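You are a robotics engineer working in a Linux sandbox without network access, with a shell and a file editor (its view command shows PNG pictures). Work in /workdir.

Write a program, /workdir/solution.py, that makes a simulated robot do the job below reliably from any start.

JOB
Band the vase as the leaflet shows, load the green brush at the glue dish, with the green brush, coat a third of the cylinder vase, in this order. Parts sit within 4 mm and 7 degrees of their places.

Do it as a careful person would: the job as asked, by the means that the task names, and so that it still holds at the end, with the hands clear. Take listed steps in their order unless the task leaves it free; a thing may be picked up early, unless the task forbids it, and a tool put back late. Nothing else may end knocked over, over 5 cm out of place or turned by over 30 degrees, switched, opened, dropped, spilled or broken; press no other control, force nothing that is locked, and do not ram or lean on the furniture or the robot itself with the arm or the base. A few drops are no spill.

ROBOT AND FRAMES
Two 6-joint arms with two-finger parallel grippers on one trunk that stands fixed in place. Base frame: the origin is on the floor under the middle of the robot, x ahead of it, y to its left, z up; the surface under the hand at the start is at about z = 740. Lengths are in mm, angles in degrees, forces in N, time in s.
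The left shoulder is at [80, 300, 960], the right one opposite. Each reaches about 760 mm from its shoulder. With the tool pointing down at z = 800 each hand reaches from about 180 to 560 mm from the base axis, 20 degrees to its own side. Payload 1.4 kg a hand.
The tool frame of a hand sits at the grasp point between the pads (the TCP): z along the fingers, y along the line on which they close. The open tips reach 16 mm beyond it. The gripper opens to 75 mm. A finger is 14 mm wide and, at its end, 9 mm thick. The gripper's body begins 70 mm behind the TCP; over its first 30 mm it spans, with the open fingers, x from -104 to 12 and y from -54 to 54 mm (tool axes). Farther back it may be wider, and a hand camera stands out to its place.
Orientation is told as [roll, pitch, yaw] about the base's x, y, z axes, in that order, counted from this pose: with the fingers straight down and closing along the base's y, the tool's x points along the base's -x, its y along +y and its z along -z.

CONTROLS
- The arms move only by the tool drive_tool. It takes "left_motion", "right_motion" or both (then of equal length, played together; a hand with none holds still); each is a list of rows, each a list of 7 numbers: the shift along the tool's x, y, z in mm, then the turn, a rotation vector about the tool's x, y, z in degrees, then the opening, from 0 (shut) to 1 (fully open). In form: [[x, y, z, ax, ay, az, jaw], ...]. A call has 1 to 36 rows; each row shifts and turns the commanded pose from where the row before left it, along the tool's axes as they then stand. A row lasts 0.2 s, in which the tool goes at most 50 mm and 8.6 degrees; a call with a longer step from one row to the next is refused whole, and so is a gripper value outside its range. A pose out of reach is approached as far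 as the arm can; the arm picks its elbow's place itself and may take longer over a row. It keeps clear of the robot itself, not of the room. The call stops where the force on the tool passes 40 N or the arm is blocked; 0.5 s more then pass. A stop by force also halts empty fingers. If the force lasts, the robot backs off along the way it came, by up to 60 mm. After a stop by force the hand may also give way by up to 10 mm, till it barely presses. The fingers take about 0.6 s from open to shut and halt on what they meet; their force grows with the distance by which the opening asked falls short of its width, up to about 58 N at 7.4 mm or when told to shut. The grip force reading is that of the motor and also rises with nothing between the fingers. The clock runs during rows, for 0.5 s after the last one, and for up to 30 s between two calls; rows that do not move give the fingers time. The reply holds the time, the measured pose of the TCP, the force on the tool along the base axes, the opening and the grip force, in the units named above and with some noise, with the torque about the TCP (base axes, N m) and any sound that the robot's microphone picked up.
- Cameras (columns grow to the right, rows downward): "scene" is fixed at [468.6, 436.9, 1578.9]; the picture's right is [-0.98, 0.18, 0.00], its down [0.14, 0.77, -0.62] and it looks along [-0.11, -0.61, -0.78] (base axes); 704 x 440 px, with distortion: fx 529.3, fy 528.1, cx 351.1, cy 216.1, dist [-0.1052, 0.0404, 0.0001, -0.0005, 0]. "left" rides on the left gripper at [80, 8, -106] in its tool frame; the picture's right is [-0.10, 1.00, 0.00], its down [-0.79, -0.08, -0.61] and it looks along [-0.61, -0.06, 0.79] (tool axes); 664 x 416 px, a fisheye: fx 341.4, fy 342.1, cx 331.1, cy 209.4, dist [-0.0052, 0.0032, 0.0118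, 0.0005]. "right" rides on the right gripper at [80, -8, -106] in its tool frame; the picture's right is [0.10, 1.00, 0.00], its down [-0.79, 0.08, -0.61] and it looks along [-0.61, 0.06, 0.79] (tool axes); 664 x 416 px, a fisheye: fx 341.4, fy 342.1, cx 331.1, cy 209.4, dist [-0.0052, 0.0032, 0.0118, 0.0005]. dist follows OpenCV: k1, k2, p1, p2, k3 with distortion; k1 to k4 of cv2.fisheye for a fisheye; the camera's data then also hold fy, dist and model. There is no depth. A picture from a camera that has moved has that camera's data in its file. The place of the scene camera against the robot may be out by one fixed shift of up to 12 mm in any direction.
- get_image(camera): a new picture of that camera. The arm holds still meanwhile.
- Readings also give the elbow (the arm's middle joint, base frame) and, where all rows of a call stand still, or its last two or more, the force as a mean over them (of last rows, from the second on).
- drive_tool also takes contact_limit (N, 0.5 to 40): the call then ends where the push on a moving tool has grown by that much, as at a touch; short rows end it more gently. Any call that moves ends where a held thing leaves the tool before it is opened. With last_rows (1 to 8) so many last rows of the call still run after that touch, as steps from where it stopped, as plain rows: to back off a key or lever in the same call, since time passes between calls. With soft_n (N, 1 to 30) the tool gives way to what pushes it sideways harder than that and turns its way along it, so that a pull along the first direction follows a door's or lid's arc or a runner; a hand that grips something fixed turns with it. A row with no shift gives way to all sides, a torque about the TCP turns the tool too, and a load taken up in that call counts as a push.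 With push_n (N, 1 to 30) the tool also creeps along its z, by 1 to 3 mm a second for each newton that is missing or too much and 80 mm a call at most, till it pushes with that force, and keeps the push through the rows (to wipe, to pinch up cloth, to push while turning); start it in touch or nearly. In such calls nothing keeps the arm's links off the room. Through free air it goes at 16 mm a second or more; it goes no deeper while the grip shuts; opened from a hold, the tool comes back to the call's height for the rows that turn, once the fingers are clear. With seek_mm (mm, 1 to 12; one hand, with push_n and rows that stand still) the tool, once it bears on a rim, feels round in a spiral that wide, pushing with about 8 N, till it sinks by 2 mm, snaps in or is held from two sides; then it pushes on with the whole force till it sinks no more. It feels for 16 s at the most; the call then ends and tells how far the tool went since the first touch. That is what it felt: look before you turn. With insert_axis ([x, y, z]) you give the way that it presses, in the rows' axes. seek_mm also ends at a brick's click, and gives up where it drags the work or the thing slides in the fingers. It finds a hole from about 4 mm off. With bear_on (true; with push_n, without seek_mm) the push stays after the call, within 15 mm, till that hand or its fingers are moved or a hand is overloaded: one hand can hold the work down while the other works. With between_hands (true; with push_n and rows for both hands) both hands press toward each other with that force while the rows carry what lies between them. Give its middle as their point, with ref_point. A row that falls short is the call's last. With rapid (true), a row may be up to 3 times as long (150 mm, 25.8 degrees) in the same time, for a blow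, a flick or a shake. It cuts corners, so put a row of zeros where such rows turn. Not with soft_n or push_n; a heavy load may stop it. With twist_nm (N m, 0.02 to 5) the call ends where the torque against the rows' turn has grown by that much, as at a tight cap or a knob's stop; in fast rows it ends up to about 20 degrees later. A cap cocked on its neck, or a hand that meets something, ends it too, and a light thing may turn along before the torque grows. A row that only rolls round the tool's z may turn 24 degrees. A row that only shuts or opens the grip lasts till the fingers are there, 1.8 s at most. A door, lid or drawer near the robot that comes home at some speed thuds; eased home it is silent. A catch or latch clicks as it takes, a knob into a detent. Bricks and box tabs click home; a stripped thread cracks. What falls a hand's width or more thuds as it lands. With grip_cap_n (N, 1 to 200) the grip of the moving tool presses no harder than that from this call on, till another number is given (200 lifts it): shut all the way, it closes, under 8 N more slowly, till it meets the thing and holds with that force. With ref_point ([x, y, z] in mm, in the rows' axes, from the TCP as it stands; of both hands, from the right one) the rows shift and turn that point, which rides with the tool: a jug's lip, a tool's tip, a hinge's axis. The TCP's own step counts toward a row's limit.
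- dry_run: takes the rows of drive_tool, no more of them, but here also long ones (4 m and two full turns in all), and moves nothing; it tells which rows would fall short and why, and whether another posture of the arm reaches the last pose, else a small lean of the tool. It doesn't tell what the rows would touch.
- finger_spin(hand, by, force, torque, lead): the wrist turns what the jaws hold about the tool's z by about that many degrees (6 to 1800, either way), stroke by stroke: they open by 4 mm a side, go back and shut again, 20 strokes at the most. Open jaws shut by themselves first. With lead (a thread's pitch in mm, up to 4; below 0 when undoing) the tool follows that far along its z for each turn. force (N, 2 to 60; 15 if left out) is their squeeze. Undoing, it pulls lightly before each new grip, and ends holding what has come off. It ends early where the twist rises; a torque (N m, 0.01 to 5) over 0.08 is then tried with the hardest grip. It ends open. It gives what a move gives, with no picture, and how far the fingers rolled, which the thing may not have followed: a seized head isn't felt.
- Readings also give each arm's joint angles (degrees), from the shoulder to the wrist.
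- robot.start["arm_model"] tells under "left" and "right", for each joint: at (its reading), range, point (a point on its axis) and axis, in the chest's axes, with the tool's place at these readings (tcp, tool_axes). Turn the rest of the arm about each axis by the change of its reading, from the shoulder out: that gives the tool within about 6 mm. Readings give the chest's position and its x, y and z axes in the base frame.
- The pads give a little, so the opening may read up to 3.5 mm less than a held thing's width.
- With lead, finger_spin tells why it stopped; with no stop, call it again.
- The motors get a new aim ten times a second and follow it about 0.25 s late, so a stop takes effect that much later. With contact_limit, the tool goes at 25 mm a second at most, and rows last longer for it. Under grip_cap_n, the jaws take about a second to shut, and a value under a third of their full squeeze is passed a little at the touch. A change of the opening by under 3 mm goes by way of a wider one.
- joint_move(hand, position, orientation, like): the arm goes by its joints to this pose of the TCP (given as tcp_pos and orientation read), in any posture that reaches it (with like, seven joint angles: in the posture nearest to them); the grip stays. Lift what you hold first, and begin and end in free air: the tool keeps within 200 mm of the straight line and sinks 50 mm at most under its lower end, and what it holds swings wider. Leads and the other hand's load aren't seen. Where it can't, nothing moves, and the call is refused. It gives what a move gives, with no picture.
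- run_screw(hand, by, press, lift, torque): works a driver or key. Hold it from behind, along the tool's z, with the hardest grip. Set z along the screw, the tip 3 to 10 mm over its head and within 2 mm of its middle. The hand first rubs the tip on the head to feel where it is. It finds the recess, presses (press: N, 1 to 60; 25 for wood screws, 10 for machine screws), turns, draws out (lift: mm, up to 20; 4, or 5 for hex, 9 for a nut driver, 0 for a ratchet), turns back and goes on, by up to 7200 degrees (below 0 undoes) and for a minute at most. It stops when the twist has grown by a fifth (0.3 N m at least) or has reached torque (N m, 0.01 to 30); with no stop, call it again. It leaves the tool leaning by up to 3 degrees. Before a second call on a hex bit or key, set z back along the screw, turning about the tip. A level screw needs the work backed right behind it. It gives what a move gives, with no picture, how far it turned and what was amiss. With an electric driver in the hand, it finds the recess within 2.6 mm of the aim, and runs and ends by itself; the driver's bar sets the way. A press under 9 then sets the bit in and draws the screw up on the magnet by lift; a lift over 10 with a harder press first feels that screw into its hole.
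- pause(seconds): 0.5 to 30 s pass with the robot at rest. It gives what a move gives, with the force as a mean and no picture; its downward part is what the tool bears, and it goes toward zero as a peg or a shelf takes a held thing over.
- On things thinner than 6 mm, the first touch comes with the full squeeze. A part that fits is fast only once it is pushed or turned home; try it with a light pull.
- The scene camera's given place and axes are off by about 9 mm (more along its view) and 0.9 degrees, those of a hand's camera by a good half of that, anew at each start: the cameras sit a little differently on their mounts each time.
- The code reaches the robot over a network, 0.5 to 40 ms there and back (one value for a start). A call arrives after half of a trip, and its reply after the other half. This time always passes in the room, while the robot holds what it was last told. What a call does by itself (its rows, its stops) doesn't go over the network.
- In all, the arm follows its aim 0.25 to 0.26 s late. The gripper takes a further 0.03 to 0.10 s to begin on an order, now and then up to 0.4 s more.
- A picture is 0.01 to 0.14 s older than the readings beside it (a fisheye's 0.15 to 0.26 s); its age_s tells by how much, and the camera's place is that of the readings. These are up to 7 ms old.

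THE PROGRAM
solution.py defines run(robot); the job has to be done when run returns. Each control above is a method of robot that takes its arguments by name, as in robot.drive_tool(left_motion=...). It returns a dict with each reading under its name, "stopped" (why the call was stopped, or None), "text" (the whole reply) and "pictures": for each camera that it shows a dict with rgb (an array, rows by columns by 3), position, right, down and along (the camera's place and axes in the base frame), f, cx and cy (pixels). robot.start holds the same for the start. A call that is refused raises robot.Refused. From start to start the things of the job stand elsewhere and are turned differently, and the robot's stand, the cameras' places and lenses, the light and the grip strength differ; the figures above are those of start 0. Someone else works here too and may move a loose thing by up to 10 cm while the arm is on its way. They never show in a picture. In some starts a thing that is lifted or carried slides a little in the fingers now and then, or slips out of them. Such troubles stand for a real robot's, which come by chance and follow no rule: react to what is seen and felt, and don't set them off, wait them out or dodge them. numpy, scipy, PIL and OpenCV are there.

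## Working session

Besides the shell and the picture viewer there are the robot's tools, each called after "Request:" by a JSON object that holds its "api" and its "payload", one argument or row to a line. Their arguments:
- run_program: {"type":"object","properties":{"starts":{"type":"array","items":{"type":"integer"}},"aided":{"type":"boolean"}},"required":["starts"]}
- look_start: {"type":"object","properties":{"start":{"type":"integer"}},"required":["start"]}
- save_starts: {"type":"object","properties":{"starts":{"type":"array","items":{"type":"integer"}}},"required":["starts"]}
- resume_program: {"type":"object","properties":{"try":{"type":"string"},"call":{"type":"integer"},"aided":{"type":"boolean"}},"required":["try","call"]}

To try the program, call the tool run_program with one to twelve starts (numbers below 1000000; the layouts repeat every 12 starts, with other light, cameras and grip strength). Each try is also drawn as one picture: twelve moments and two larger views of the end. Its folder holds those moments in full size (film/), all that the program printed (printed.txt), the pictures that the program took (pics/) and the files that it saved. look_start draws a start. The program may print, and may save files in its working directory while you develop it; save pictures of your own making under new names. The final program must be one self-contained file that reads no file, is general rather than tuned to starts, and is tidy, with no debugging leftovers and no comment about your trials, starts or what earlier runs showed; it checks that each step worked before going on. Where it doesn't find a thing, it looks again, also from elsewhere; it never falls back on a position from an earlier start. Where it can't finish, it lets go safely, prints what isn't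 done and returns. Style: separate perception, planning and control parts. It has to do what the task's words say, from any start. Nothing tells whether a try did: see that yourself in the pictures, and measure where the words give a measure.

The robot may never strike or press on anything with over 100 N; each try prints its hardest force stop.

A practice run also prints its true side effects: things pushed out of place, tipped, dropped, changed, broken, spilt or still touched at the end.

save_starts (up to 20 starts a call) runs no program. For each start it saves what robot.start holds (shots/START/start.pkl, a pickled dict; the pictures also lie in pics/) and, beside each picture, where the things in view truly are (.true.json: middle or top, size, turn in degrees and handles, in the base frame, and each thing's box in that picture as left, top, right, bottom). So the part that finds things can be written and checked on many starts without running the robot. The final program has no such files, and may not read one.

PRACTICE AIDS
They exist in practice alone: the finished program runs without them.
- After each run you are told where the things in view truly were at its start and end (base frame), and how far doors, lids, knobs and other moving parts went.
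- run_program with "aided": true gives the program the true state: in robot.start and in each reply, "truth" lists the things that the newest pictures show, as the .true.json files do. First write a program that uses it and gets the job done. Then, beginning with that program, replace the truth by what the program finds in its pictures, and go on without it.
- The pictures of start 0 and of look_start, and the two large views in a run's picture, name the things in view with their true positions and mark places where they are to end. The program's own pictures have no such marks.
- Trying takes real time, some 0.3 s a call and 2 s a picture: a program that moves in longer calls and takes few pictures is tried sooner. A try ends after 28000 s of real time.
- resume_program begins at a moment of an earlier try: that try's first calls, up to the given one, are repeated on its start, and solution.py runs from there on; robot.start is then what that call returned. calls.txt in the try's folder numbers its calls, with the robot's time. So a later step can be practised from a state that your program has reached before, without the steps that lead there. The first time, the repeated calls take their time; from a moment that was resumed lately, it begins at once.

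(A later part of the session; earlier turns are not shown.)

```bash
cd /workdir && cat src/40_calibration.py src/50_room.py src/52_plans.py
```

```text
# ======================================================================================
# Perception: where the hands and cameras truly are
# ======================================================================================

BACKLASH = np.array([0.135, 0.04, 0.0, 0.07, 0.095, 0.2])
JOINT_FLEX = np.array([0.0, 0.0, -0.05, 0.5, 0.9, 0.0])
ARM_SPREAD = np.array([1.0, 1.0, 1.0, 2.0, 2.0, 2.8,        # the joints' zeros
                       0.0, 0.1, 0.15, 0.3, 0.3, 0.0,       # their flex, per N m
                       1.0, 1.0, 1.0, 0.35, 0.35, 0.35,     # the camera on its mount
                       5.0, 4.0, 3.0, 0.4, 0.6, 0.1]) + 1e-3  # the arm on the trunk
SCENE_SPREAD = np.array([9.0, 9.0, 10.0, 0.6, 0.6, 0.6])
POSTURE_SPREAD = np.array([0.6, 0.6, 0.6, 0.12, 0.12, 0.12])
PIXEL_SPREAD = 1.0


@dataclass
class Posture:
    """An arm as its motors read, and on which side of its backlash (-1 to 1) each joint rests."""
    hand: str
    joints: np.ndarray
    side: np.ndarray = field(default_factory=lambda: np.zeros(6))
    opening: float = FULL_OPENING


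class Calibration:
    """A Kalman filter over the arms' hidden errors, the scene camera's, and the board's place."""
    PART = {"left": slice(0, 24), "right": slice(24, 48), "scene": slice(48, 54), "board": slice(54, 57)}

    def __init__(self):
        self.state = np.zeros(57)
        self.covariance = np.diag(np.r_[ARM_SPREAD, ARM_SPREAD, SCENE_SPREAD, 10, 10, 2.5] ** 2)
        self.mount = {hand: nominal_mount(hand) for hand in HANDS}
        self.mount_support = dict.fromkeys(HANDS, 0.0)

    @property
    def board(self):
        x, y, yaw = self.state[self.PART["board"]]
        return flat_pose(x, y, BOARD_Z, yaw)

    def frames(self, hand, joints, side=0.0):
        """The true frames of an arm's links and tool, for one posture or an array of them."""
        zeros, flex, mount, trunk = self.state[self.PART[hand]].reshape(4, 6)
        torques = gravity_torques(link_frames(hand, joints))
        frames = link_frames(hand, joints + zeros + (JOINT_FLEX + flex) * torques - BACKLASH * side)
        foot = pose(position=(60, 300 * SIDE[hand], 960))
        frames[..., 6, :, :] = frames[..., 6, :, :] @ nudged(self.mount[hand], mount) @ inverse(self.mount[hand])
        return nudged(foot, trunk) @ inverse(foot) @ frames

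    def tool(self, posture):
        return self.frames(posture.hand, posture.joints, posture.side)[6]

    def joints_for(self, hand, tool, side=np.zeros(6), slack=0.0):
        """The motor angles that truly put the tool at a pose, or None."""
        read = tool
        for _ in range(3):
            joints = solve_joints(hand, read, slack + 8)
            if joints is None:
                return None
            read = tool_pose(hand, joints) @ inverse(self.tool(Posture(hand, joints, side))) @ tool
        return solve_joints(hand, read, slack)

    def camera(self, view, posture):
        """A camera's expected pose, and its step per unit of each number of the state."""
        slopes = np.zeros((6, len(self.state)))
        if posture is None:
            slopes[:, self.PART["scene"]] = np.eye(6)
            return nudged(view.given, self.state[self.PART["scene"]]), slopes
        camera = self.tool(posture) @ self.mount[posture.hand]
        frames = link_frames(posture.hand, posture.joints)
        joints = joint_jacobian(frames, camera[:3, 3])
        slopes[:, self.PART[posture.hand]] = np.c_[joints, joints * gravity_torques(frames), np.kron(np.eye(2), frames[-1][:3, :3]),
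                                                   transport(frames[0][:3, 3], camera[:3, 3])]
        return camera, slopes

    def find_mount(self, view, posture):
        """Learn where the camera sits on the hand from how it sees the fingers."""
        view.pose = nominal_mount(posture.hand)
        about = transport(view.eye, np.zeros(3))
        covariance = about @ np.diag(np.square([4.5, 3.5, 5.0, 0.3, 0.05, 0.3])) @ about.T
        match = align([view], finger_shape(posture.hand, posture.opening), pose(), covariance, 900)
        if match.support > self.mount_support[posture.hand]:
            self.mount[posture.hand] = inverse(match.pose) @ view.pose
            self.mount_support[posture.hand] = match.support

    def learn(self, view, posture, least_support=0.5):
        """Match the board in a view, update the state from it and set the view's true pose."""
        view.pose, slopes = self.camera(view, posture)
        board = self.board
        about = transport(view.eye, board[:3, 3])
        seeming = -about @ slopes
        seeming[[0, 1, 5], np.arange(54, 57)] = 1
        own = np.diag(POSTURE_SPREAD ** 2) * (posture is not None)
        expected = seeming @ self.covariance @ seeming.T + about @ own @ about.T
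        loose = np.trace(expected[:3, :3]) > 40
        match = align([view], board_shape, board, expected * 1.5, 1500 if loose else 100)
        if match.support < least_support or match.seen < (70 if loose else 30):
            return False
        step = difference(match.pose, board)
        gain = np.linalg.solve(np.eye(6) + match.information @ expected / PIXEL_SPREAD ** 2, match.information / PIXEL_SPREAD ** 2)
        pull = np.linalg.solve(expected * 1.5 + 1e-6 * np.eye(6), step)
        pull = pull + gain @ (step - expected @ pull)
        if pull @ expected @ pull > 40:
            return False
        self.state = self.state + self.covariance @ seeming.T @ pull
        self.covariance = self.covariance - self.covariance @ seeming.T @ gain @ seeming @ self.covariance
        view.pose = nudged(self.camera(view, posture)[0], -own @ about.T @ pull)
        return True

    def doubt(self, view, posture, point):
        """Standard deviation, in mm, of where a view puts a point relative to the board."""
        camera, slopes = self.camera(view, posture)
        slopes = transport(camera[:3, 3], point)[:3] @ slopes
        slopes[:, 54:] -= transport(self.board[:3, 3], point)[:3, [0, 1, 5]]
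        return math.sqrt(np.trace(slopes @ self.covariance @ slopes.T))



# ======================================================================================
# Planning: what is in the way, and ways around it
# ======================================================================================

@dataclass
class Solid:
    """A box, or a cylinder about z with the radius half[0], centred on its frame."""
    frame: np.ndarray
    half: np.ndarray
    round: bool = False
    opaque: bool = True

    def distance(self, points):
        p = np.abs(local(self.frame, points))
        if self.round:
            p = np.stack([np.hypot(p[..., 0], p[..., 1]), np.zeros(p.shape[:-1]), p[..., 2]], -1)
        beyond = p - self.half
        outside = np.maximum(beyond, 0)
        return np.sqrt(dot(outside, outside)) + np.minimum(beyond.max(-1), 0)

    def at(self, frame):
        return replace(self, frame=frame @ self.frame)


def block(low, high):
    return Solid(pose(position=np.add(low, high) / 2), np.subtract(high, low) / 2)


def drum(radius, bottom, top):
    return Solid(pose(position=(bottom + top) / 2 * Z), np.array([radius, radius, (top - bottom) / 2]), True)


TABLE = block((-2000, -2000, 0), (2000, 2000, TABLE_Z))
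TRUNK = [block((-300, -410, 858), (163, 410, 897)), block((-300, -200, 0), (110, 200, 860)), block((-150, -60, 890), (40, 60, 1700)),
         *(drum(58, 890, 1015).at(flat_pose(65, 300 * side, 0)) for side in (-1, 1))]


def ball_distance(points, balls):
    squares = dot(points, points)[..., None] - 2 * points @ balls[:, :3].T + dot(balls[:, :3], balls[:, :3])
    return (np.sqrt(np.abs(squares)) - balls[:, 3]).min(-1)


class Space:
    """The room as one arm, with what it holds, finds it."""

    def __init__(self, calibration, hand, on_tool, solids, other_arm):
        self.calibration, self.hand, self.on_tool = calibration, hand, on_tool
        self.solids, self.other_arm = solids, other_arm

    def joints_for(self, tool, slack=0.0):
        return self.calibration.joints_for(self.hand, tool, slack=slack)

    def tool_at(self, joints):
        return self.calibration.frames(self.hand, joints)[..., 6, :, :]

    def clearance(self, joints):
        """The least gap to anything, for one posture or an array of them."""
        balls = body_balls(self.calibration.frames(self.hand, joints), self.on_tool)
        centres, radii = balls[..., :3], balls[..., 3]
        gaps = np.min([solid.distance(centres) for solid in self.solids], axis=0)
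        gaps = np.minimum(gaps, ball_distance(centres, self.other_arm) - 10)
        free = len(ARM_BALLS[1]) + len(ARM_BALLS[2])
        gaps[..., free:] = np.min([gaps[..., free:]] + [solid.distance(centres[..., free:, :]) for solid in TRUNK], axis=0)
        return (gaps - radii).min(-1)

    def in_sight(self, eye, point):
        """Whether nothing stands between an eye and the surroundings of a point."""
        sight = np.linspace(eye, point + 75 * unit(eye - point), 14)
        gaps = [solid.distance(sight) for solid in self.solids + TRUNK if solid.opaque] + [ball_distance(sight, self.other_arm)]
        return np.min(gaps) > 15

    def line(self, start, tool, slack=1.5):
        """Postures that take the tool straight from a posture to a pose, or None."""
        origin = self.tool_at(start)
        step = difference(tool, origin)
        count = math.ceil(max(length(step[:3]) / 12, length(step[3:]) / 4, 1))
        path = [start] + [self.joints_for(blend(origin, tool, k / count), slack) for k in range(1, count + 1)]
        return None if any(joints is None for joints in path) else np.array(path)

    def is_clear(self, corners, margin):
        """Whether a way keeps its margin, which may shrink toward ends that are themselves near something."""
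        path = spaced(np.array(corners), 1.5)
        gaps = self.clearance(path)
        travel = np.r_[0, np.cumsum(joint_travel(np.diff(path, axis=0)))]
        needed = np.minimum(gaps[0] - 1.5 + 0.7 * travel, gaps[-1] - 1.5 + 0.7 * (travel[-1] - travel))
        return bool(np.all(gaps >= np.minimum(needed, margin)))

    def route(self, start, goal, margin=22.0):
        """A short clear way between two postures, or None."""
        if self.is_clear([start, goal], margin):
            return spaced(np.array([start, goal]), 2.0)
        rng = np.random.default_rng(0)
        for scatter in (8, 16, 30):
            shares = np.sort(rng.uniform(0, 1, (150, 2, 1)), axis=1)
            bends = rng.normal(0, scatter, (150, 1, 6)) + rng.normal(0, scatter / 2, (150, 2, 6)) + scatter * UPWARD
            stops = np.clip(start + (goal - start) * shares + bends, JOINT_LOW, JOINT_HIGH)
            ways = [np.array([start, *pair, goal]) for pair in stops[self.clearance(stops).min(1) > margin]]
            for way in sorted(ways, key=lambda w: joint_travel(np.diff(w, axis=0)).sum())[:40]:
                if self.is_clear(way, margin):
                    return spaced(way, 2.0)
        return None


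UPWARD = np.array([0, -0.7, -0.2, 0.3, 0, 0])


def joint_travel(change):
    """How far a change of posture moves the hand, counted in degrees of the shoulder."""
    return np.linalg.norm(change * np.array([1, 1, 1, 0.6, 0.5, 0.3]), axis=-1)


def spaced(corners, spacing):
    """Postures at even steps along a way that is given by its corners."""
    legs = [np.linspace(a, b, math.ceil(joint_travel(b - a) / spacing + 1e-6) + 1)[1:] for a, b in zip(corners, corners[1:])]
    return np.vstack([corners[:1], *legs])


# ======================================================================================
# Planning: where to look from
# ======================================================================================

def bearing_from(hand, point):
    return heading(np.asarray(point) - (60, 300 * SIDE[hand], 0))


def joint_margin(joints):
    return float(np.minimum(joints - JOINT_LOW, JOINT_HIGH - joints).min())


def viewpoints(space, point, distance, elevation, bearing=None):
    """Postures from which the hand's camera has a point in plain view, those nearest to the wish first."""
    mount = space.calibration.mount[space.hand]
    aim = mount[:3, :3] @ turn(15 * X) @ Z
    ahead = bearing_from(space.hand, point)
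    bearing = ahead if bearing is None else bearing
    options = itertools.product(ahead + np.arange(-100, 101, 12.5), range(-30, 70, 8), (1.0, 1.2, 1.45, 1.8))
    def cost(option):
        yaw, tilt, farther = option
        return abs(wrap(yaw - bearing)) * 0.6 + abs(67 - tilt - elevation) + 60 * (farther - 1)
    for yaw, tilt, farther in sorted(options, key=cost):
        rotation = tool_rotation(yaw, tilt)
        eye = point - rotation @ aim * distance * farther
        joints = space.joints_for(pose(rotation, eye - rotation @ mount[:3, 3]))
        if joints is not None and joint_margin(joints) > 3 and space.clearance(joints) > 25 and space.in_sight(eye, point):
            yield joints
```

```bash
cd /workdir && cat src/60_control.py exp/rig.py exp/g1.py
```

```text
# ======================================================================================
# Control
# ======================================================================================

ROW_TIME, ROW_SHIFT, ROW_TURN, ROWS_PER_CALL = 0.2, 49.0, 8.4, 36
FRICTION = np.array([0.38, 0.0, 0.8, 0.55, 0.62, 0.68])
FRICTION_PER_NM = np.array([0.0, 0.165, 0.0, 0.0, 0.0, 0.0])
RESTING_LEAD = 0.3
JOINT_GIVE = np.array([0.72, 0.72, 0.72, 5.7, 5.7, 5.7])


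class Arm:
    """Drives one arm. Its joints stick, so the command has to lead each of them by its friction."""

    def __init__(self, robot, hand, listeners):
        self.robot, self.hand, self.listeners = robot, hand, listeners
        self.joints = self.opening = self.force = None
        self.read(robot.start)
        self.command = self.joints
        self.jaw = FULL_OPENING
        self.side = np.zeros(6)
        self.bias = np.zeros(6)
        self.extra_friction = np.zeros(6)
        self.load, self.load_centre = 0.0, np.zeros(3)
        listeners.append(self.read)

    @property
    def posture(self):
        return Posture(self.hand, self.joints, self.side, self.opening)

    @property
    def angles(self):
        """The joints' angles as they would read without backlash."""
        return self.joints - BACKLASH * self.side

    def read(self, reply):
        joints = solve_joints(self.hand, read_pose(reply, self.hand), slack=30)
        self.joints = self.joints if joints is None else joints
        self.opening = reply[self.hand + "_opening"]
        self.force = np.array(reply[self.hand + "_wrist_force"])

    def friction(self, joints):
        return FRICTION + self.extra_friction + FRICTION_PER_NM * np.abs(gravity_torques(link_frames(self.hand, joints)))

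    def offset(self, joints):
        """How far the command has to stand from a posture to hold it, with the load in the hand."""
        frames = link_frames(self.hand, joints)
        levers = joint_jacobian(frames, carry(frames[6], self.load_centre))[2] / RAD / 1000
        return self.bias + JOINT_GIVE * self.load * levers

    def rows(self, commands):
        """Rows of drive_tool that pass through these postures, and the posture at the end of each."""
        rows, ends, last = [], [], self.command
        for command in commands:
            whole = difference(tool_pose(self.hand, command), tool_pose(self.hand, last))
            count = math.ceil(1.02 * max(length(whole[:3]) / ROW_SHIFT, length(whole[3:]) / ROW_TURN, 0.1))
            for end in np.linspace(last, command, count + 1)[1:]:
                step = inverse(tool_pose(self.hand, last)) @ tool_pose(self.hand, end)
                rows.append([*step[:3, 3].tolist(), *turn_vector(step[:3, :3]).tolist(), self.jaw / FULL_OPENING])
                ends.append(end)
                last = end
        return rows, ends

    def play(self, commands, **options):
        """Send postures to the robot as they are. Gives False where it stopped on the way."""
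        rows, ends = self.rows(commands)
        for first in range(0, len(rows), ROWS_PER_CALL):
            batch = slice(first, first + ROWS_PER_CALL)
            reply = self.robot.drive_tool(**{self.hand + "_motion": rows[batch]}, **options)
            for listener in self.listeners:
                listener(reply)
            if reply["stopped"]:
                self.command = self.joints
                return False
            self.command = ends[batch][-1]
        return True

    def timed(self, path, speed):
        """A posture for each row along a path, with a gentle start and end, and how each joint is turning there."""
        tools = tool_pose(self.hand, path)
        steps = np.array([difference(b, a) for a, b in zip(tools, tools[1:])])
        seconds = np.maximum(np.linalg.norm(steps[:, :3], axis=1) / speed, np.linalg.norm(steps[:, 3:], axis=1) / min(38, speed / 3))
        clock = np.r_[0, np.cumsum(seconds + 1e-6)]
        count = math.ceil(clock[-1] / ROW_TIME) + (2 if speed > 60 else 0)
        pace = np.minimum(np.minimum(np.arange(count), np.arange(count)[::-1]) + 1, 3 if speed > 60 else 1)
        times = np.r_[0, np.cumsum(pace)] / pace.sum() * clock[-1]
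        postures = np.column_stack([np.interp(times, clock, angles) for angles in path.T])
        return postures[1:], np.tanh(np.diff(postures, axis=0) * (count / 0.2) * (pace.mean() / pace)[:, None])

    def follow(self, path, speed=210.0, learn=True, **options):
        """Move along a path of postures and come to rest at its end. Gives False where the robot stopped."""
        postures, turning = self.timed(path, speed)
        friction = self.friction(postures)
        commands = postures + [self.offset(joints) for joints in postures] + (friction + BACKLASH) * turning
        side = np.clip(self.side + turning.sum(0) * 0.5, -1, 1)
        side = np.where(np.abs(turning[-1]) > 0.5, np.sign(turning[-1]), side)
        take_up = path[0] + self.offset(path[0]) + 0.7 * friction[0] * turning[0]
        goal = postures[-1] + BACKLASH * side
        rest = goal + self.offset(goal) + RESTING_LEAD * friction[-1] * side
        done = self.play([take_up, *commands, commands[-1], rest], **options)
        self.side = side
        if done and learn:
            slid = (np.abs(turning[-1]) > 0.95) & (np.abs(self.joints - path[0]) > 0.5)
            short = np.clip(goal - self.joints, -1.5, 1.5) * slid
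            self.bias = self.bias + 0.5 * short
            self.extra_friction = self.extra_friction + 0.08 * short * side
        return done

    def pulse(self, change):
        """Turn joints by tenths of a degree: a brief tug past their friction, over before they can run away."""
        friction, sign = self.friction(self.joints), np.sign(change)
        change = change + BACKLASH * (sign - self.side) * (sign != 0)
        held = self.joints + self.offset(self.joints)
        tug = np.where(sign != 0, held + sign * friction * 1.05 + 3.5 * change, self.command)
        rest = np.where(sign != 0, held + change + RESTING_LEAD * friction * sign, self.command)
        self.side = np.where(sign != 0, sign, self.side)
        return self.play([tug, rest, rest])

    def grip(self, opening, force=200.0):
        self.jaw = min(max(opening, 0.0), FULL_OPENING)
        return self.play([self.command] * 2, grip_cap_n=force)


import pickle, os, time
np.set_printoptions(precision=2, suppress=True, linewidth=200)
class Logged:
    def __init__(s, robot, count=0): s.robot = robot; s.start = robot.start; s.Refused = robot.Refused; s.count = count; s.log = []; s.truth = {}; s.take(robot.start)
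    def take(s, r):
        for t in r.get('truth', []): s.truth[t['name']] = t
    def __getattr__(s, name):
        def call(**kw):
            r = getattr(s.robot, name)(**kw); s.count += 1; s.take(r)
            s.log.append((s.count, name, kw, {k: v for k, v in r.items() if k != 'pictures'}))
            if r.get('stopped'): print('   STOP', s.count, r['stopped'])
            return r
        return call
class Rig:
    def __init__(s, robot):
        s.robot = Logged(robot); ls = []; s.arms = {h: Arm(s.robot, h, ls) for h in HANDS}; s.cal = Calibration(); s.shots = []; s.keep = {}
        B = s.robot.truth['vase project board']; s.cal.state[54:] = B['centre'][:2] + [B['yaw']]; s.cal.covariance[54:, 54:] = np.eye(3) * .1
        for h in HANDS: s.cal.find_mount(View(robot.start['pictures'][h]), s.arms[h].posture)
        s.held = {h: np.zeros((0, 4)) for h in HANDS}
    def save(s, name=None):
        pickle.dump((s.shots, s.robot.log, s.cal.__dict__), open('shots.pkl', 'wb'))
        st = dict(cal=s.cal.__dict__, held=s.held, truth=s.robot.truth, count=s.robot.count, keep=getattr(s, 'keep', {}), arms={h: {k: v for k, v in vars(a).items() if k not in ('robot', 'listeners')} for h, a in s.arms.items()})
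        pickle.dump(st, open(f'state_{s.robot.count}.pkl', 'wb')); print('saved', name, s.robot.count)
    @staticmethod
    def load(robot, path):
        st = pickle.load(open(path, 'rb')); s = Rig.__new__(Rig); s.robot = Logged(robot, st['count']); s.robot.truth.update(st['truth']); ls = []; s.arms = {}
        for h in HANDS: a = s.arms[h] = Arm.__new__(Arm); a.load, a.load_centre = 0., np.zeros(3); vars(a).update(st['arms'][h], robot=s.robot, listeners=ls); ls.append(a.read)
        s.cal = Calibration(); vars(s.cal).update(st['cal']); s.held = st['held']; s.shots = []; s.keep = st['keep'] or {}; return s
    def thing(s, n):
        t = next(t for k, t in s.robot.truth.items() if n in k.split()[-1] or k.startswith(n) and n != 'vase'); return flat_pose(*t['centre'], t['yaw']), np.array(t['size'])
    def solids(s, skip=()):
        out = [TABLE, block((-200, -110, -8), (200, 110, 0)).at(s.cal.board)]
        for n in ('pedestal', 'vase', 'wide', 'lipped', 'brush', 'dish'):
            if n in skip: continue
            F, size = s.thing(n); out += [drum(52, -32, -20).at(F), drum(32, -32, 32).at(F)] if n == 'pedestal' else [Solid(F, size / 2, n not in ('brush', 'dish'))]
        F = s.thing('leaflet')[0] if 'vase leaflet' in s.robot.truth else s.cal.board @ pose(position=(0, 246, 124))
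        out.append(Solid(F @ pose(turn(54 * X)) @ pose(position=-100 * Z), np.array([210, 165, 100.])))
        return out
    def space(s, h, skip=()):
        o = s.arms[OTHER[h]]; other = body_balls(s.cal.frames(o.hand, o.joints), np.vstack([hand_balls(o.hand, o.opening), s.held[o.hand]]))
        return Space(s.cal, h, np.vstack([hand_balls(h, s.arms[h].opening), s.held[h]]), s.solids(skip), other)
    def tool(s, h): return s.cal.tool(s.arms[h].posture)
    def go(s, h, T, skip=()):
        sp = s.space(h, skip); q = sp.joints_for(T); assert q is not None, 'unreachable'
        p = sp.route(s.arms[h].angles, q); assert p is not None, f'no route {sp.clearance(q)}'
        s.arms[h].follow(p); print('go', h, difference(s.tool(h), T), 'joint err', s.arms[h].angles - q)
    def slide(s, h, T, speed=50, **kw):
        p = s.space(h).line(s.arms[h].angles, T, 3); assert p is not None, 'no line'
        ok = s.arms[h].follow(p, speed, **kw); print('slide', h, difference(s.tool(h), T), 'joint err', s.arms[h].angles - p[-1], 'F', s.arms[h].force); return ok
    def look(s, c, label=''):
        r = s.robot.get_image(camera=c); v = View(r['pictures'][c]); P = None if c == 'scene' else s.arms[c].posture
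        if P:
            v.pose = s.cal.camera(v, P)[0]
            for hull in gripper_hulls(c, P.opening): v.hide(carry(s.tool(c), hull))
        ok = s.cal.learn(v, P)
        s.shots.append(dict(n=s.robot.count, cam=c, label=label, pose=v.pose, ok=ok, postures={h: vars(a.posture) for h, a in s.arms.items()}, tools={h: s.tool(h) for h in HANDS}, mount=dict(s.cal.mount), truth=r.get('truth'))); print('look', s.robot.count, c, label, ok)
        return v
    def survey(s, h):
        B = s.cal.board[:3, 3]; n = 0
        for off, yaw, tilt in (((-50, 40, 250), -10, 22), ((-60, 90, 200), -60, 5)):
            for k in range(12):
                T = pose(tool_rotation(heading(B - [60, 300 * SIDE[h], 0]) + yaw * SIDE[h], tilt + k), B + np.multiply(np.add(off, [-10 * k, 15 * k, 0]), [1, SIDE[h], 1])); sp = s.space(h); q = sp.joints_for(T)
                if q is not None and sp.clearance(q) > 20: break
            s.go(h, T); s.look(h, 'survey')
    def park(s, h): s.go(h, pose(tool_rotation(0), (275, 320 * SIDE[h], 985)))
def run(robot):
    g = Rig(robot); g.cal = Calibration()
    try:
        for h in HANDS: g.cal.find_mount(View(robot.start['pictures'][h]), g.arms[h].posture)
        v = View(robot.start['pictures']['scene']); b, sc = find_board([v]); g.cal.state[54:] = b[0, 3], b[1, 3], heading(b[:3, 0]); g.cal.covariance[54:, 54:] = np.diag([30., 30, 3]) ** 2; print(sc, g.cal.learn(v, None))
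        real = g.solids
        def unknown(skip=()):
            return [TABLE, replace(block((-420, -200, 0), (320, 200, 150)).at(g.cal.board), opaque=False), Solid(g.cal.board @ pose(position=(0, 225, 124)) @ pose(turn(54 * X)) @ pose(position=-100 * Z), np.array([330, 190, 100.]), opaque=False)]
        def view(h, p, d, e, b=None, label=''):
            t = time.process_time(); sp = g.space(h)
            for q in itertools.islice(viewpoints(sp, p, d, e, b), 4):
                path = sp.route(g.arms[h].angles, q); path is None and print('no route', q, sp.clearance(q), sp.clearance(g.arms[h].angles))
                if path is not None: break
            else: print('no view', label); return
            print('plan', round(time.process_time() - t, 1), q, 'dist', round(length((sp.tool_at(q) @ g.cal.mount[h])[:3, 3] - p)))
            g.arms[h].follow(path); g.look(h, label)
        g.solids = unknown
        for h in HANDS: g.slide(h, pose(tool_rotation(0), (275, 320 * SIDE[h], 985)), 200)
        view('right', carry(g.cal.board, (0, 0, 0)), 380, 55, label='survey'); view('right', carry(g.cal.board, (170, -20, 0)), 330, 75, label='survey'); g.park('right')
        view('left', carry(g.cal.board, (0, 0, 0)), 380, 55, label='survey'); view('left', carry(g.cal.board, (-250, 0, 0)), 330, 55, label='survey'); g.park('left'); g.look('scene', 'survey')
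        print('board', g.cal.state[54:], g.robot.truth['vase project board']['centre'], g.robot.truth['vase project board']['yaw'])
        g.solids = real
        for h, names in (('right', ('lipped', 'wide', 'brush', 'pedestal', 'vase')), ('left', ('vase', 'dish'))):
            for n in names:
                F, size = g.thing(n); view(h, F[:3, 3], 230 if n in ('vase', 'dish', 'brush') else 190, 30 if n == 'vase' else 45, label=n)
            if h == 'right': g.park(h)
    finally:
        g.save('end')
```

```bash
cd /workdir && cat tools/dev.py tools/sheet.py tools/crop.py tools/fake.py tools/build.py; ls runs/021_start36 runs/021_start36/pics
```

```text
import glob, pickle, json, sys, time, os
for f in sorted(glob.glob('/workdir/src/*.py')): exec(compile(open(f).read(), f, 'exec'))
sys.path.insert(0, '/workdir/tools')
from sheet import sheet
np.set_printoptions(precision=2, suppress=True, linewidth=200)
def load_start(i): return pickle.load(open(f'/workdir/shots/{i}/start.pkl', 'rb'))
def start_truth(i):
    th = {}
    for c in ['scene', 'left', 'right']:
        for k in range(i % 12, 32, 12):
            for t in json.load(open(f'/workdir/shots/{k}/pics/000_{c}.true.json'))['things']: th[t['name']] = t
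    return th
def canvas(view, s=2, gamma=0.8, mask=False):
    im = (255 * np.clip(view.rgb / 1.15, 0, 1) ** gamma).astype(np.uint8)[..., ::-1].copy()
    if mask: im[view.free == 0] = (im[view.free == 0] * [1, 0.6, 1]).astype(np.uint8) + np.uint8([0, 0, 0])
    return cv2.resize(im, None, fx=s, fy=s, interpolation=cv2.INTER_CUBIC)
def dots(im, px, s=2, col=(0, 0, 255), r=1):
    for u in px:
        if abs(u).max() < 3000: cv2.circle(im, tuple(np.round(((u + 0.5) * s - 0.5) * 8).astype(int)), int(r * 8), col, -1, cv2.LINE_AA, 3)
def draw(im, view, shape, frame, s=2, col=(0, 0, 255), r=1):
    P = carry(frame, shape(local(frame, view.eye)).points); dots(im, view.project(P)[view.sees(P)], s, col, r)
def around(im, view, point, s=2, size=90):
    u = np.round(view.project(point) * s).astype(int); p = cv2.copyMakeBorder(im, size * s, size * s, size * s, size * s, 0)
    u = np.clip(u, 0, [im.shape[1], im.shape[0]]); return p[u[1]:u[1] + 2 * size * s, u[0]:u[0] + 2 * size * s]
def fit_mount(view, hand, opening):
    view.pose = nominal_mount(hand); T = transport(view.eye, np.zeros(3))
    m = align([view], finger_shape(hand, opening), pose(), T @ np.diag(np.square([4.5, 3.5, 5, .3, .05, .3])) @ T.T, 800)
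    view.pose = view.given
    return inverse(m.pose) @ nominal_mount(hand), m.support
def mask_hand(view, hand, mount, opening):
    tool = view.pose @ inverse(mount)
    for hull in gripper_hulls(hand, opening): view.hide(carry(tool, hull))
def fit_params(make, p, groups, sig, rounds=4, width=(2, 1.2, 0.8, 0.7, 0.7, 0.7, 0.7, 0.7)):
    """make(p)->shape; groups: list of [views, pose, spread]; joint fit of shape parameters."""
    p = np.array(p, float); p0 = p.copy(); n = len(p); sig = np.broadcast_to(sig, n)
    for it in range(rounds):
        H = np.diag(1 / sig ** 2.); bb = (p0 - p) / sig ** 2; sup = []; poses = []
        for views, guess, spread in groups:
            cov = np.diag(np.square(spread)) if np.ndim(spread) == 1 else spread
            m = align(views, make(p), guess, cov, 100); sup.append(m.support); poses.append(m.pose); A = []; y = []
            for v in views:
                eye = local(m.pose, v.eye); out = make(p)(eye); pts, px, nr = out.in_view(v, m.pose); vis = v.sees(pts)
                if vis.sum() < 3: continue
                J, pl, su = edges_near(v, out, m.pose, np.zeros((6, 6))); vote = su * np.exp(-.5 * (pl / width[it]) ** 2); j = vote.argmax(1); w = np.sqrt(vote.max(1)); r = pl[np.arange(len(j)), j]
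                try: Jp = np.stack([((v.project(carry(m.pose, make(p + 1e-4 * e)(eye).points)) - px) * nr).sum(1)[vis] / 1e-4 for e in np.eye(n)], 1)
                except ValueError: continue
                A.append(np.c_[Jp, J] * w[:, None]); y.append(r * w)
            if not A: continue
            A = np.vstack(A); y = np.concatenate(y); N = A.T @ A / .6 ** 2; b = A.T @ y / .6 ** 2; P = np.linalg.inv(cov + 1e-6 * np.eye(6)); N[n:, n:] += P; b[n:] -= P @ difference(m.pose, guess)
            K = N[:n, n:] @ np.linalg.inv(N[n:, n:]); H += N[:n, :n] - K @ N[n:, :n]; bb += b[:n] - K @ b[n:]
        p = p + np.linalg.solve(H, bb); print(it, 'support', np.percentile(sup, [0, 10, 50, 90]), p)
    return p, poses
import sys, cv2, numpy as np
def sheet(ims, out, cols=3, scale=1.0, labels=None):
    h=max(i.shape[0] for i in ims); w=max(i.shape[1] for i in ims); o=[]
    for k,i in enumerate(ims):
        c=np.zeros((h,w,3),np.uint8); c[:i.shape[0],:i.shape[1]]=i
        if scale!=1: c=cv2.resize(c,None,fx=scale,fy=scale,interpolation=cv2.INTER_AREA if scale<1 else cv2.INTER_CUBIC)
        if labels: cv2.putText(c,str(labels[k]),(4,14),0,0.45,(0,255,255),1)
        o.append(c)
    while len(o)%cols: o.append(np.zeros_like(o[0]))
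    cv2.imwrite(out,np.vstack([np.hstack(o[i:i+cols]) for i in range(0,len(o),cols)]))
if __name__=='__main__':
    out,cols,scale,*f=sys.argv[1:]
    sheet([cv2.imread(x) for x in f],out,int(cols),float(scale),[x.split('/')[-1] for x in f])
import sys, cv2, numpy as np
sys.path.insert(0,'/workdir/tools')
from sheet import sheet
# crop.py out cols scale gamma file:x,y,w,h ...
out,cols,scale,gam,*f=sys.argv[1:]
ims=[]
for a in f:
    n,b=a.split(':'); x,y,w,h=map(int,b.split(','))
    i=cv2.imread(n)[y:y+h,x:x+w]; ims.append((255*(i/255.)**float(gam)).astype(np.uint8))
sheet(ims,out,int(cols),float(scale))
# kinematic stand-in for the robot: checks that a program runs (no physics, start pictures only)
import sys, pickle, os
exec(open('/workdir/solution.py').read())
import json
class Fake:
    class Refused(Exception): pass
    def __init__(s, i):
        s.start = pickle.load(open(f'/workdir/shots/{i}/start.pkl', 'rb')); th = {}
        for c in ['scene', 'left', 'right']:
            for k in range(i % 12, 32, 12):
                for t in json.load(open(f'/workdir/shots/{k}/pics/000_{c}.true.json'))['things']: th[t['name']] = t
        s.start['truth'] = list(th.values()); s.T = {h: read_pose(s.start, h) for h in HANDS}; s.r = dict(s.start); s.t = 0; s.pics = 0; s.calls = 0
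    def drive_tool(s, **kw):
        for h in HANDS:
            rows = kw.get(h + '_motion') or []; assert len(rows) <= 36
            for r in rows:
                assert length(r[:3]) <= 50 and length(r[3:6]) <= 8.6 and 0 <= r[6] <= 1, r
                s.T[h] = s.T[h] @ pose(turn(r[3:6]), r[:3]); s.r[h + '_opening'] = r[6] * 75; s.t += .2
            s.r[h + '_tcp_pos'] = s.T[h][:3, 3].tolist(); s.r[h + '_orientation'] = Rotation.from_matrix(s.T[h][:3, :3] @ FINGERS_DOWN).as_euler('xyz', degrees=True).tolist()
        s.t += .5; s.calls += 1; return dict(s.r)
    def pause(s, seconds): s.t += seconds; return dict(s.r)
    def get_image(s, camera):
        s.pics += 1; p = dict(s.start['pictures'][camera]); p['rgb'] = p['rgb'] * 0 + 100; return dict(pictures={camera: p}, truth=s.start['truth'])
if __name__ == '__main__':
    os.makedirs('/tmp/fake', exist_ok=True); os.chdir('/tmp/fake'); f = Fake(int(sys.argv[1]))
    if len(sys.argv) > 2:
        st = pickle.load(open('/workdir/' + sys.argv[2], 'rb')); f.start['truth'] = list(st['truth'].values())
        for h in HANDS: f.T[h] = tool_pose(h, st['arms'][h]['command']); f.r[h + '_opening'] = st['arms'][h]['opening']
    run(f); print('time', f.t, 'calls', f.calls, 'pics', f.pics)
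import sys, glob
# build.py [extra files...]  -> solution.py ; without extras the final program
parts=[open(f).read() for f in sorted(glob.glob('/workdir/src/*.py'))+sys.argv[1:]]
open('/workdir/solution.py','w').write(''.join(parts))
runs/021_start36:
calls.txt
film
film.png
pics
printed.txt
shots.pkl
solution.py
state_28.pkl

runs/021_start36/pics:
000_left.json
000_left.png
000_right.json
000_right.png
000_scene.json
000_scene.png
005_right.json
005_right.png
007_right.json
007_right.png
011_left.json
011_left.png
014_left.json
014_left.png
016_scene.json
016_scene.png
018_right.json
018_right.png
021_right.json
021_right.png
023_right.json
023_right.png
026_right.json
026_right.png
028_right.json
028_right.png
032_left.json
032_left.png
035_left.json
035_left.png
```

```bash
cd /workdir && cat exp/paint.py exp/e9.py exp/e10.py exp/e11.py
```

```text
def tellb(g, label=''):
    t = g.robot.truth['green brush']; v = g.robot.truth['cylinder vase']; F = g.tool('left') @ g.keep['B']
    print('   ', label, 'brush', t['centre'], t['yaw'], t['tilt'], 'model', F[:3, 3], round(heading(F[:3, 0]), 1), round(math.degrees(math.asin(-F[2, 0])), 1), 'vase', v['centre'], v['yaw'], v['tilt'], 'open', g.arms['left'].opening)
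def at(g, p, yaw, slope, roll=0):
    B = g.keep['B']; a = B[:3, 0]; y = unit(Y - a * a[1])
    return pose(turn(yaw * Z) @ turn(slope * Y) @ turn(roll * X), p) @ inverse(pose(np.c_[a, y, np.cross(a, y)], carry(B, 106 * X)))
def dip_pose(g):
    D, _ = g.thing('dish'); sp = g.space('left'); best = None; head = heading(D[:3, 3] - [60, 300, 0])
    for yaw in head + np.arange(-40, 41, 5):
        for slope in range(15, 41, 5):
            for along in range(-40, 41, 8):
                tip = D[:3, 3] * [1, 1, 0] + along * direction(yaw) + 750 * Z; p = local(D, tip)
                if abs(p[0]) > 12 or abs(p[1]) > 42: continue
                back = local(D, tip - np.arange(0, 150, 2.)[:, None] * direction(yaw)); k = np.argmax((np.abs(back[:, 0]) > 26) | (np.abs(back[:, 1]) > 56)); gap = 750 + 2 * k * math.tan(slope * RAD) - 766 - 12
                q = sp.joints_for(at(g, tip, yaw, slope))
                if q is None or gap < 0: continue
                score = min(gap, 8) + min(q[2] - 22, 12) + slope / 10
                if best is None or score > best[0]: best = score, tip, yaw, slope, q
    print('dip', best); return best[1:4]
def stroke(g, points, speed=30):
    h = 'left'; sp = g.space(h); path = [g.arms[h].angles]
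    for T in points:
        p = sp.line(path[-1], T, 3); assert p is not None, 'no line'; path += list(p[1:])
    ok = g.arms[h].follow(np.array(path), speed, learn=False); print('stroke', difference(g.tool(h), points[-1]), g.arms[h].force)
def pen_grip(gamma, roll, x=-62):
    return pose(turn(-(180 - gamma) * Y) @ turn(roll * X), (-3, 0, 0)) @ pose(position=-x * X)
def brush_balls(B): return np.c_[carry(B, np.linspace(-100, 100, 14)[:, None] * X), np.full(14, 8.)]
def handover(g, Hr):
    rng = np.random.default_rng(0); best = None; solids = g.solids(['brush'])
    for k in range(4000):
        F = pose(turn(rng.uniform(-180, 180) * Z) @ turn(rng.uniform(-30, 40) * Y) @ turn(rng.uniform(-180, 180) * X), rng.uniform([260, -80, 880], [460, 200, 1050]))
        qr = g.cal.joints_for('right', F @ inverse(Hr))
        if qr is None: continue
        for roll in (90, -90):
            Hl = pen_grip(85, roll); T = F @ inverse(Hl); qs = [g.cal.joints_for('left', T @ pose(position=-d * Z)) for d in (0, 70)]
            if any(q is None for q in qs): continue
            margin = min(np.minimum(q - JOINT_LOW, JOINT_HIGH - q).min() for q in qs + [qr])
            if best and min(margin, 20) < best[0]: continue
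            rb = body_balls(g.cal.frames('right', qr), hand_balls('right', 12)); lb = body_balls(g.cal.frames('left', qs[0]), hand_balls('left', 40))
            gap = min(Space(g.cal, 'left', hand_balls('left', 40), solids, rb).clearance(np.array(qs)).min(), Space(g.cal, 'right', np.vstack([hand_balls('right', 12), brush_balls(Hr)[7:]]), solids, lb).clearance(qr))
            score = min(margin, gap, 20)
            if best is None or score > best[0]: best = score, F, Hl, qr, qs
    print('handover', best[0], best[1][:3, 3], best[1][:3, 0], best[3], best[4]); return best[1:3]
def grasp_for(g, h, centre, tilt, dyaw=0):
    return pose(tool_rotation(heading(centre - [60, 300 * SIDE[h], 0]) + dyaw, tilt), centre)
def exact(g, h, T, n=2, speed=30):
    for _ in range(n):
        if length(difference(g.tool(h), T)[:3]) < 1.2: break
        g.slide(h, T, speed)
def tell(g, name):
    t = next(t for k, t in g.robot.truth.items() if name in k and 'board' not in k and 'leaflet' not in k); print('     ', t['name'], t['centre'], t['tilt'], t['foot_top_z']); return t
def pick(g, h, name, height, tilt, dyaw=0):
    F, size = g.thing(name); c = F[:3, 3] + (height - size[2] / 2) * Z; G = grasp_for(g, h, c, tilt, dyaw)
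    g.go(h, shifted(G, 55 * Z) @ pose(position=-15 * Z), [name]); g.look(h, 'above ' + name)
    F, size = g.thing(name); c = F[:3, 3] + (height - size[2] / 2) * Z; G = grasp_for(g, h, c, tilt, dyaw)
    sp = g.space(h, [name]); print('clearance', sp.clearance(sp.joints_for(G)))
    g.slide(h, G, 60); g.arms[h].grip(0, 200); print('opening', g.arms[h].opening)
    g.slide(h, shifted(g.tool(h), 30 * Z), 50); g.look(h, 'holding ' + name); tell(g, name)
    F, size = g.thing(name); H = inverse(g.tool(h)) @ shifted(F, -size[2] / 2 * Z)
    n = max(int(size[2] / 25), 1); g.held[h] = np.c_[carry(H, np.linspace(25, size[2] - 20, n)[:, None] * Z if n > 1 else [[0, 0, 25]]), np.full(n, size[0] / 2)]
    return H
def carried(g, h, H, foot, tilt_vec=np.zeros(3)):
    T = g.tool(h); P = T @ H; dy = heading(foot - [60, 300 * SIDE[h], 0]) - heading(T[:3, 1]) + 90
    up = turn(turn_between(P[:3, 2], Z))
    return pose(turn(tilt_vec) @ turn(dy * Z) @ up @ P[:3, :3], foot) @ inverse(H)
def mate(g, h, name, H, mouth, sign, depth, alpha=9):
    u = unit((mouth - [60, 300 * SIDE[h], 0]) * [1, 1, 0]); tv = np.cross(Z, u) * alpha; o = 2 * sign * u
    g.go(h, carried(g, h, H, mouth + 25 * Z), [name]); g.look(h, 'hover ' + name); t = tell(g, name); print('   model', carry(g.tool(h) @ H, t['size'][2] / 2 * Z))
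    A = carried(g, h, H, mouth + o + 10 * Z, tv); g.slide(h, A, 30); exact(g, h, A); g.look(h, 'tilted ' + name); tell(g, name); g.save('tilted ' + name)
    g.slide(h, shifted(A, -10 * Z), 15, learn=False); g.look(h, 'dipped ' + name); tell(g, name); tell(g, 'vase'); tell(g, 'pedestal')
    g.slide(h, carried(g, h, H, mouth - 0.5 * o - 3 * Z, tv / 2), 15, learn=False)
    g.slide(h, carried(g, h, H, mouth - 10 * Z), 15, learn=False); g.look(h, 'in ' + name); t = tell(g, name); tell(g, 'vase'); tell(g, 'pedestal')
    assert t['centre'][2] - t['size'][2] / 2 < mouth[2] - 4, 'not in'
    g.slide(h, carried(g, h, H, mouth - depth * Z), 30, learn=False); g.look(h, 'home ' + name); tell(g, name)
    g.arms[h].grip(75); g.held[h] = np.zeros((0, 4)); g.look(h, 'released ' + name); tell(g, name); tell(g, 'vase'); tell(g, 'pedestal')
    g.slide(h, shifted(g.tool(h) @ pose(position=-65 * Z), -25 * u), 80); g.look(h, 'left ' + name); tell(g, name); g.save('done ' + name)
def run(robot):
    g = Rig(robot); h = 'right'
    try:
        g.look('scene'); g.survey(h)
        H = pick(g, h, 'pedestal', 64, 20)
        g.slide(h, carried(g, h, H, np.array([440, -120, 770.])), 80); g.slide(h, carried(g, h, H, np.array([440, -120, 746.])), 30, learn=False)
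        g.arms[h].grip(75); g.held[h] = np.zeros((0, 4)); g.slide(h, shifted(g.tool(h), 60 * Z), 100); g.look(h, 'pedestal set'); tell(g, 'pedestal'); g.save('pedestal')
        H = pick(g, h, 'vase', 118, 35); F, _ = g.thing('pedestal'); mate(g, h, 'vase', H, F[:3, 3] + 32 * Z, -1, 15)
        H = pick(g, h, 'wide', 20, 35); F, _ = g.thing('vase'); mate(g, h, 'wide', H, F[:3, 3] + 72.5 * Z, 1, 78)
        H = pick(g, h, 'lipped', 19, 35, -30); F, _ = g.thing('vase'); mate(g, h, 'lipped', H, F[:3, 3] + 72.5 * Z, 1, 15)
        g.look('scene')
    finally:
        g.save('end')
def grasp_for(g, h, centre, tilt, dyaw=0):
    return pose(tool_rotation(heading(centre - [60, 300 * SIDE[h], 0]) + dyaw, tilt), centre)
def exact(g, h, T, n=2, speed=30):
    for _ in range(n):
        if length(difference(g.tool(h), T)[:3]) < 1.2: break
        g.slide(h, T, speed)
def tell(g, name):
    t = next(t for k, t in g.robot.truth.items() if name in k and 'board' not in k and 'leaflet' not in k); print('     ', t['name'], t['centre'], t['tilt'], t['foot_top_z']); return t
def pick(g, h, name, height, tilt, dyaw=0):
    F, size = g.thing(name); c = F[:3, 3] + (height - size[2] / 2) * Z; sp = g.space(h, [name]); sp.solids = sp.solids[2:]
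    def score(d):
        G = grasp_for(g, h, c, tilt, d); qs = [sp.joints_for(G), sp.joints_for(shifted(G, 55 * Z) @ pose(position=-15 * Z))]
        return -99 if any(q is None for q in qs) else min(sp.clearance(np.array(qs)).min(), 20) - abs(d) / 20
    dyaw = max(range(-90, 91, 10), key=score); print('dyaw', dyaw, score(dyaw)); G = grasp_for(g, h, c, tilt, dyaw)
    g.go(h, shifted(G, 55 * Z) @ pose(position=-15 * Z), [name]); g.look(h, 'above ' + name)
    F, size = g.thing(name); c = F[:3, 3] + (height - size[2] / 2) * Z; G = grasp_for(g, h, c, tilt, dyaw)
    sp = g.space(h, [name]); print('clearance', sp.clearance(sp.joints_for(G)))
    g.slide(h, G, 60); g.arms[h].grip(0, 200); print('opening', g.arms[h].opening)
    g.slide(h, shifted(g.tool(h), 30 * Z), 50); g.look(h, 'holding ' + name); tell(g, name)
    F, size = g.thing(name); H = inverse(g.tool(h)) @ shifted(F, -size[2] / 2 * Z)
    n = max(int(size[2] / 25), 1); g.held[h] = np.c_[carry(H, np.linspace(25, size[2] - 20, n)[:, None] * Z if n > 1 else [[0, 0, 25]]), np.full(n, size[0] / 2)]
    return H
def carried(g, h, H, foot, tilt_vec=np.zeros(3)):
    T = g.tool(h); P = T @ H; dy = heading(foot - [60, 300 * SIDE[h], 0]) - heading(T[:3, 1]) + 90
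    up = turn(turn_between(P[:3, 2], Z))
    return pose(turn(tilt_vec) @ turn(dy * Z) @ up @ P[:3, :3], foot) @ inverse(H)
def watch(g, h, point, az, dist=270, elev=15):
    best = None
    for tilt in (10, 20, 30, 40, 50):
        for d in (0, 15, -15, 30, -30):
            R = tool_rotation(az + d, tilt); m = g.cal.mount[h]; eye = point - dist * (direction(az + d) * math.cos(elev * RAD) - Z * math.sin(elev * RAD))
            T = pose(R, eye - R @ m[:3, 3]); sp = g.space(h); q = sp.joints_for(T)
            if q is None or sp.clearance(q) < 20: continue
            p = local(T @ m, point); cost = abs(math.degrees(math.atan2(p[1], p[2])) + 14) + abs(d) / 3
            if best is None or cost < best[0]: best = cost, T
    print('watch', best[0]); g.go(h, best[1])
def servo(g, h, name, target):
    a = g.arms[h]
    for k in range(4):
        t = tell(g, name); e = target[:2] - t['centre'][:2]; goal = g.tool(h)[:3, 3][:2] + e
        if length(e) < 0.9: break
        for n in range(6):
            e = goal - g.tool(h)[:3, 3][:2]
            if length(e) < 0.4: break
            fr = g.cal.frames(h, a.joints, a.side); J = joint_jacobian(fr, fr[6][:3, 3])[:2, 3:5]; d = np.zeros(6); d[3:5] = np.linalg.solve(J, e); d = np.clip(d, -.4, .4) * (np.abs(d) > 0.06)
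            q = a.joints; a.pulse(d); print('   pulse', e, d[3:5], a.joints - q)
        g.look(h, 'servo ' + name)
def lower(g, h, dz, speed=15):
    a = g.arms[h]; fr = g.cal.frames(h, a.joints, a.side); d = dz / joint_jacobian(fr, fr[6][:3, 3])[2, 1]; T = g.tool(h)
    n = max(int(abs(dz) / speed / .2), 2); start = a.joints[1] + a.offset(a.joints)[1] + np.sign(d) * a.friction(a.joints)[1]; cmds = []
    for k in list(np.linspace(0, 1, n + 1)) + [1]: c = a.command.copy(); c[1] = start + d * k; cmds.append(c)
    c = c.copy(); c[1] -= np.sign(d) * .7 * a.friction(a.joints)[1]; a.play(cmds + [c] * 3); a.side[1] = np.sign(d); print('lower', dz, difference(g.tool(h), T), a.force)
def ring(g, h, name, H, depth):
    F, _ = g.thing('vase'); mouth = F[:3, 3] + 72.5 * Z; u = unit((mouth - [60, 300 * SIDE[h], 0]) * [1, 1, 0])
    g.slide(h, carried(g, h, H, mouth + 9 * Z), 40); g.look(h, 'hover ' + name); g.look('left', 'hover ' + name); g.save('hover ' + name)
    servo(g, h, name, mouth); g.look('left', 'aligned ' + name); t = tell(g, name)
    lower(g, h, mouth[2] - 9 - t['centre'][2] + t['size'][2] / 2); g.look(h, 'in ' + name); g.look('left', 'in ' + name); t = tell(g, name); tell(g, 'vase')
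    assert t['centre'][2] - t['size'][2] / 2 < mouth[2] - 4, 'not in'
    g.slide(h, shifted(g.tool(h), -(depth - 9) * Z), 30, learn=False); g.look(h, 'home ' + name); tell(g, name); tell(g, 'vase')
    g.arms[h].grip(75); g.held[h] = np.zeros((0, 4)); g.look(h, 'released ' + name); tell(g, name); tell(g, 'vase')
    g.slide(h, shifted(g.tool(h) @ pose(position=-65 * Z), -25 * u), 80); g.look(h, 'left ' + name); g.look('left', 'left ' + name); tell(g, name); tell(g, 'vase'); g.save('done ' + name)
def run(robot):
    g = Rig.load(robot, '/workdir/runs/015_start9/state_51.pkl'); h = 'right'
    try:
        t = tell(g, 'wide'); T = g.tool(h); u = unit((T[:3, 3] - [60, -300, 0]) * [1, 1, 0]); H = inverse(T) @ pose(turn(np.cross(Z, u) * 8.5), t['centre']) @ pose(position=-10 * Z)
        g.survey('left'); F, _ = g.thing('vase'); watch(g, 'left', F[:3, 3] + 72 * Z, -55)
        ring(g, h, 'wide', H, 75)
        H = pick(g, h, 'lipped', 19, 30, -30); F, _ = g.thing('vase'); g.go(h, carried(g, h, H, F[:3, 3] + 100 * Z), ['lipped'])
        ring(g, h, 'lipped', H, 15)
        g.look('scene')
    finally:
        g.save('end')
def run(robot):
    g = Rig.load(robot, '/workdir/runs/016_start9/state_105.pkl'); h = 'left'
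    try:
        g.park('left'); r = 'right'
        F, _ = g.thing('brush'); yaw = heading(F[:3, 0]); g.arms[r].grip(35)
        G = pose(tool_rotation(yaw + 180, 20), carry(F, (10, 0, 3)))
        sp = g.space(r, ['brush']); print('gap', sp.clearance(sp.joints_for(G)))
        g.go(r, shifted(G, 45 * Z), ['brush']); g.look(r, 'above brush'); g.slide(r, G, 40); g.arms[r].grip(0, 200); print('opening', g.arms[r].opening)
        g.look(r, 'gripped'); F, _ = g.thing('brush'); Hr = g.keep['Hr'] = inverse(g.tool(r)) @ F
        g.slide(r, shifted(g.tool(r), 40 * Z), 50); g.held[r] = brush_balls(Hr)
        F, B = handover(g, Hr); g.go(r, F @ inverse(Hr), ['brush']); g.look(r, 'presented'); g.arms[h].grip(40); g.held[r] = g.held[r][7:]
        G = g.tool(r) @ Hr @ inverse(B); g.go(h, G @ pose(position=-70 * Z), ['brush']); g.look(h, 'before brush'); g.slide(h, G, 40); g.look(h, 'at brush'); g.arms[h].grip(0, 200); print('opening', g.arms[h].opening)
        g.look(h, 'both'); B = g.keep['B'] = inverse(g.tool(h)) @ g.tool(r) @ Hr; print(B); g.arms[r].grip(45); g.held[r] = np.zeros((0, 4)); g.slide(r, g.tool(r) @ pose(position=-50 * Z), 80); g.look(h, 'taken'); g.look(r, 'given'); tellb(g)
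        g.held[h] = brush_balls(B); g.arms[r].grip(75); g.park(r); g.save('taken')
        tip, yaw, slope = dip_pose(g)
        g.go(h, at(g, tip + 40 * Z, yaw, slope), ['brush']); g.look(h, 'above dish'); tellb(g)
        for dz in (8, 5, 2, -1):
            g.slide(h, at(g, tip + dz * Z, yaw, slope), 25); g.look(h, 'dip %d' % dz); tellb(g)
        g.slide(h, at(g, tip + 50 * Z, yaw, slope), 50); g.save('loaded')
        V, _ = g.thing('vase'); c = V[:3, 3] * [1, 1, 0]; r = 'right'
        G = pose(tool_rotation(heading(c - [60, -300, 0]) + 10, 55), c + 941 * Z)
        g.go(r, G @ pose(position=-60 * Z), ['vase', 'lipped']); g.slide(r, G, 30); g.arms[r].grip(0, 30); print('opening', g.arms[r].opening); g.look(r, 'holding')
        yaw = heading(c - [60, 300, 0]); g.go(h, at(g, c - 60 * direction(yaw) + 880 * Z, yaw, 32), ['brush']); g.look(h, 'ready'); tellb(g); g.save('ready')
        def on(a, z, r): return at(g, c - r * direction(yaw + a) + z * Z, yaw + 0.3 * a, 32)
        for z, a0, a1, r_ in ((870, -110, 0, 18), (870, 110, 0, 18), (900, 110, -110, 15)):
            stroke(g, [on(a, z, 50) for a in np.linspace(0, a0, 6)], 100)
            stroke(g, [on(a0, z, r_)] + [on(a, z, r_) for a in np.linspace(a0, a1, 12)[1:]], 40); g.look(r, 'stroked'); tellb(g)
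            stroke(g, [on(a1, z, 45)], 50)
        stroke(g, [on(-60, 870, 60), on(-20, 870, 70)], 80); g.look(h, 'end'); g.look(r, 'end'); g.look('scene')
    finally:
        g.save('end')
```

```bash
cd /workdir && python tools/sheet.py /tmp/s.png 3 1 runs/021_start36/pics/0{05,07,11,14,18,21,23,26,28,32,35}_*.png runs/021_start36/pics/016_scene.png
```

```text
(no output)
```

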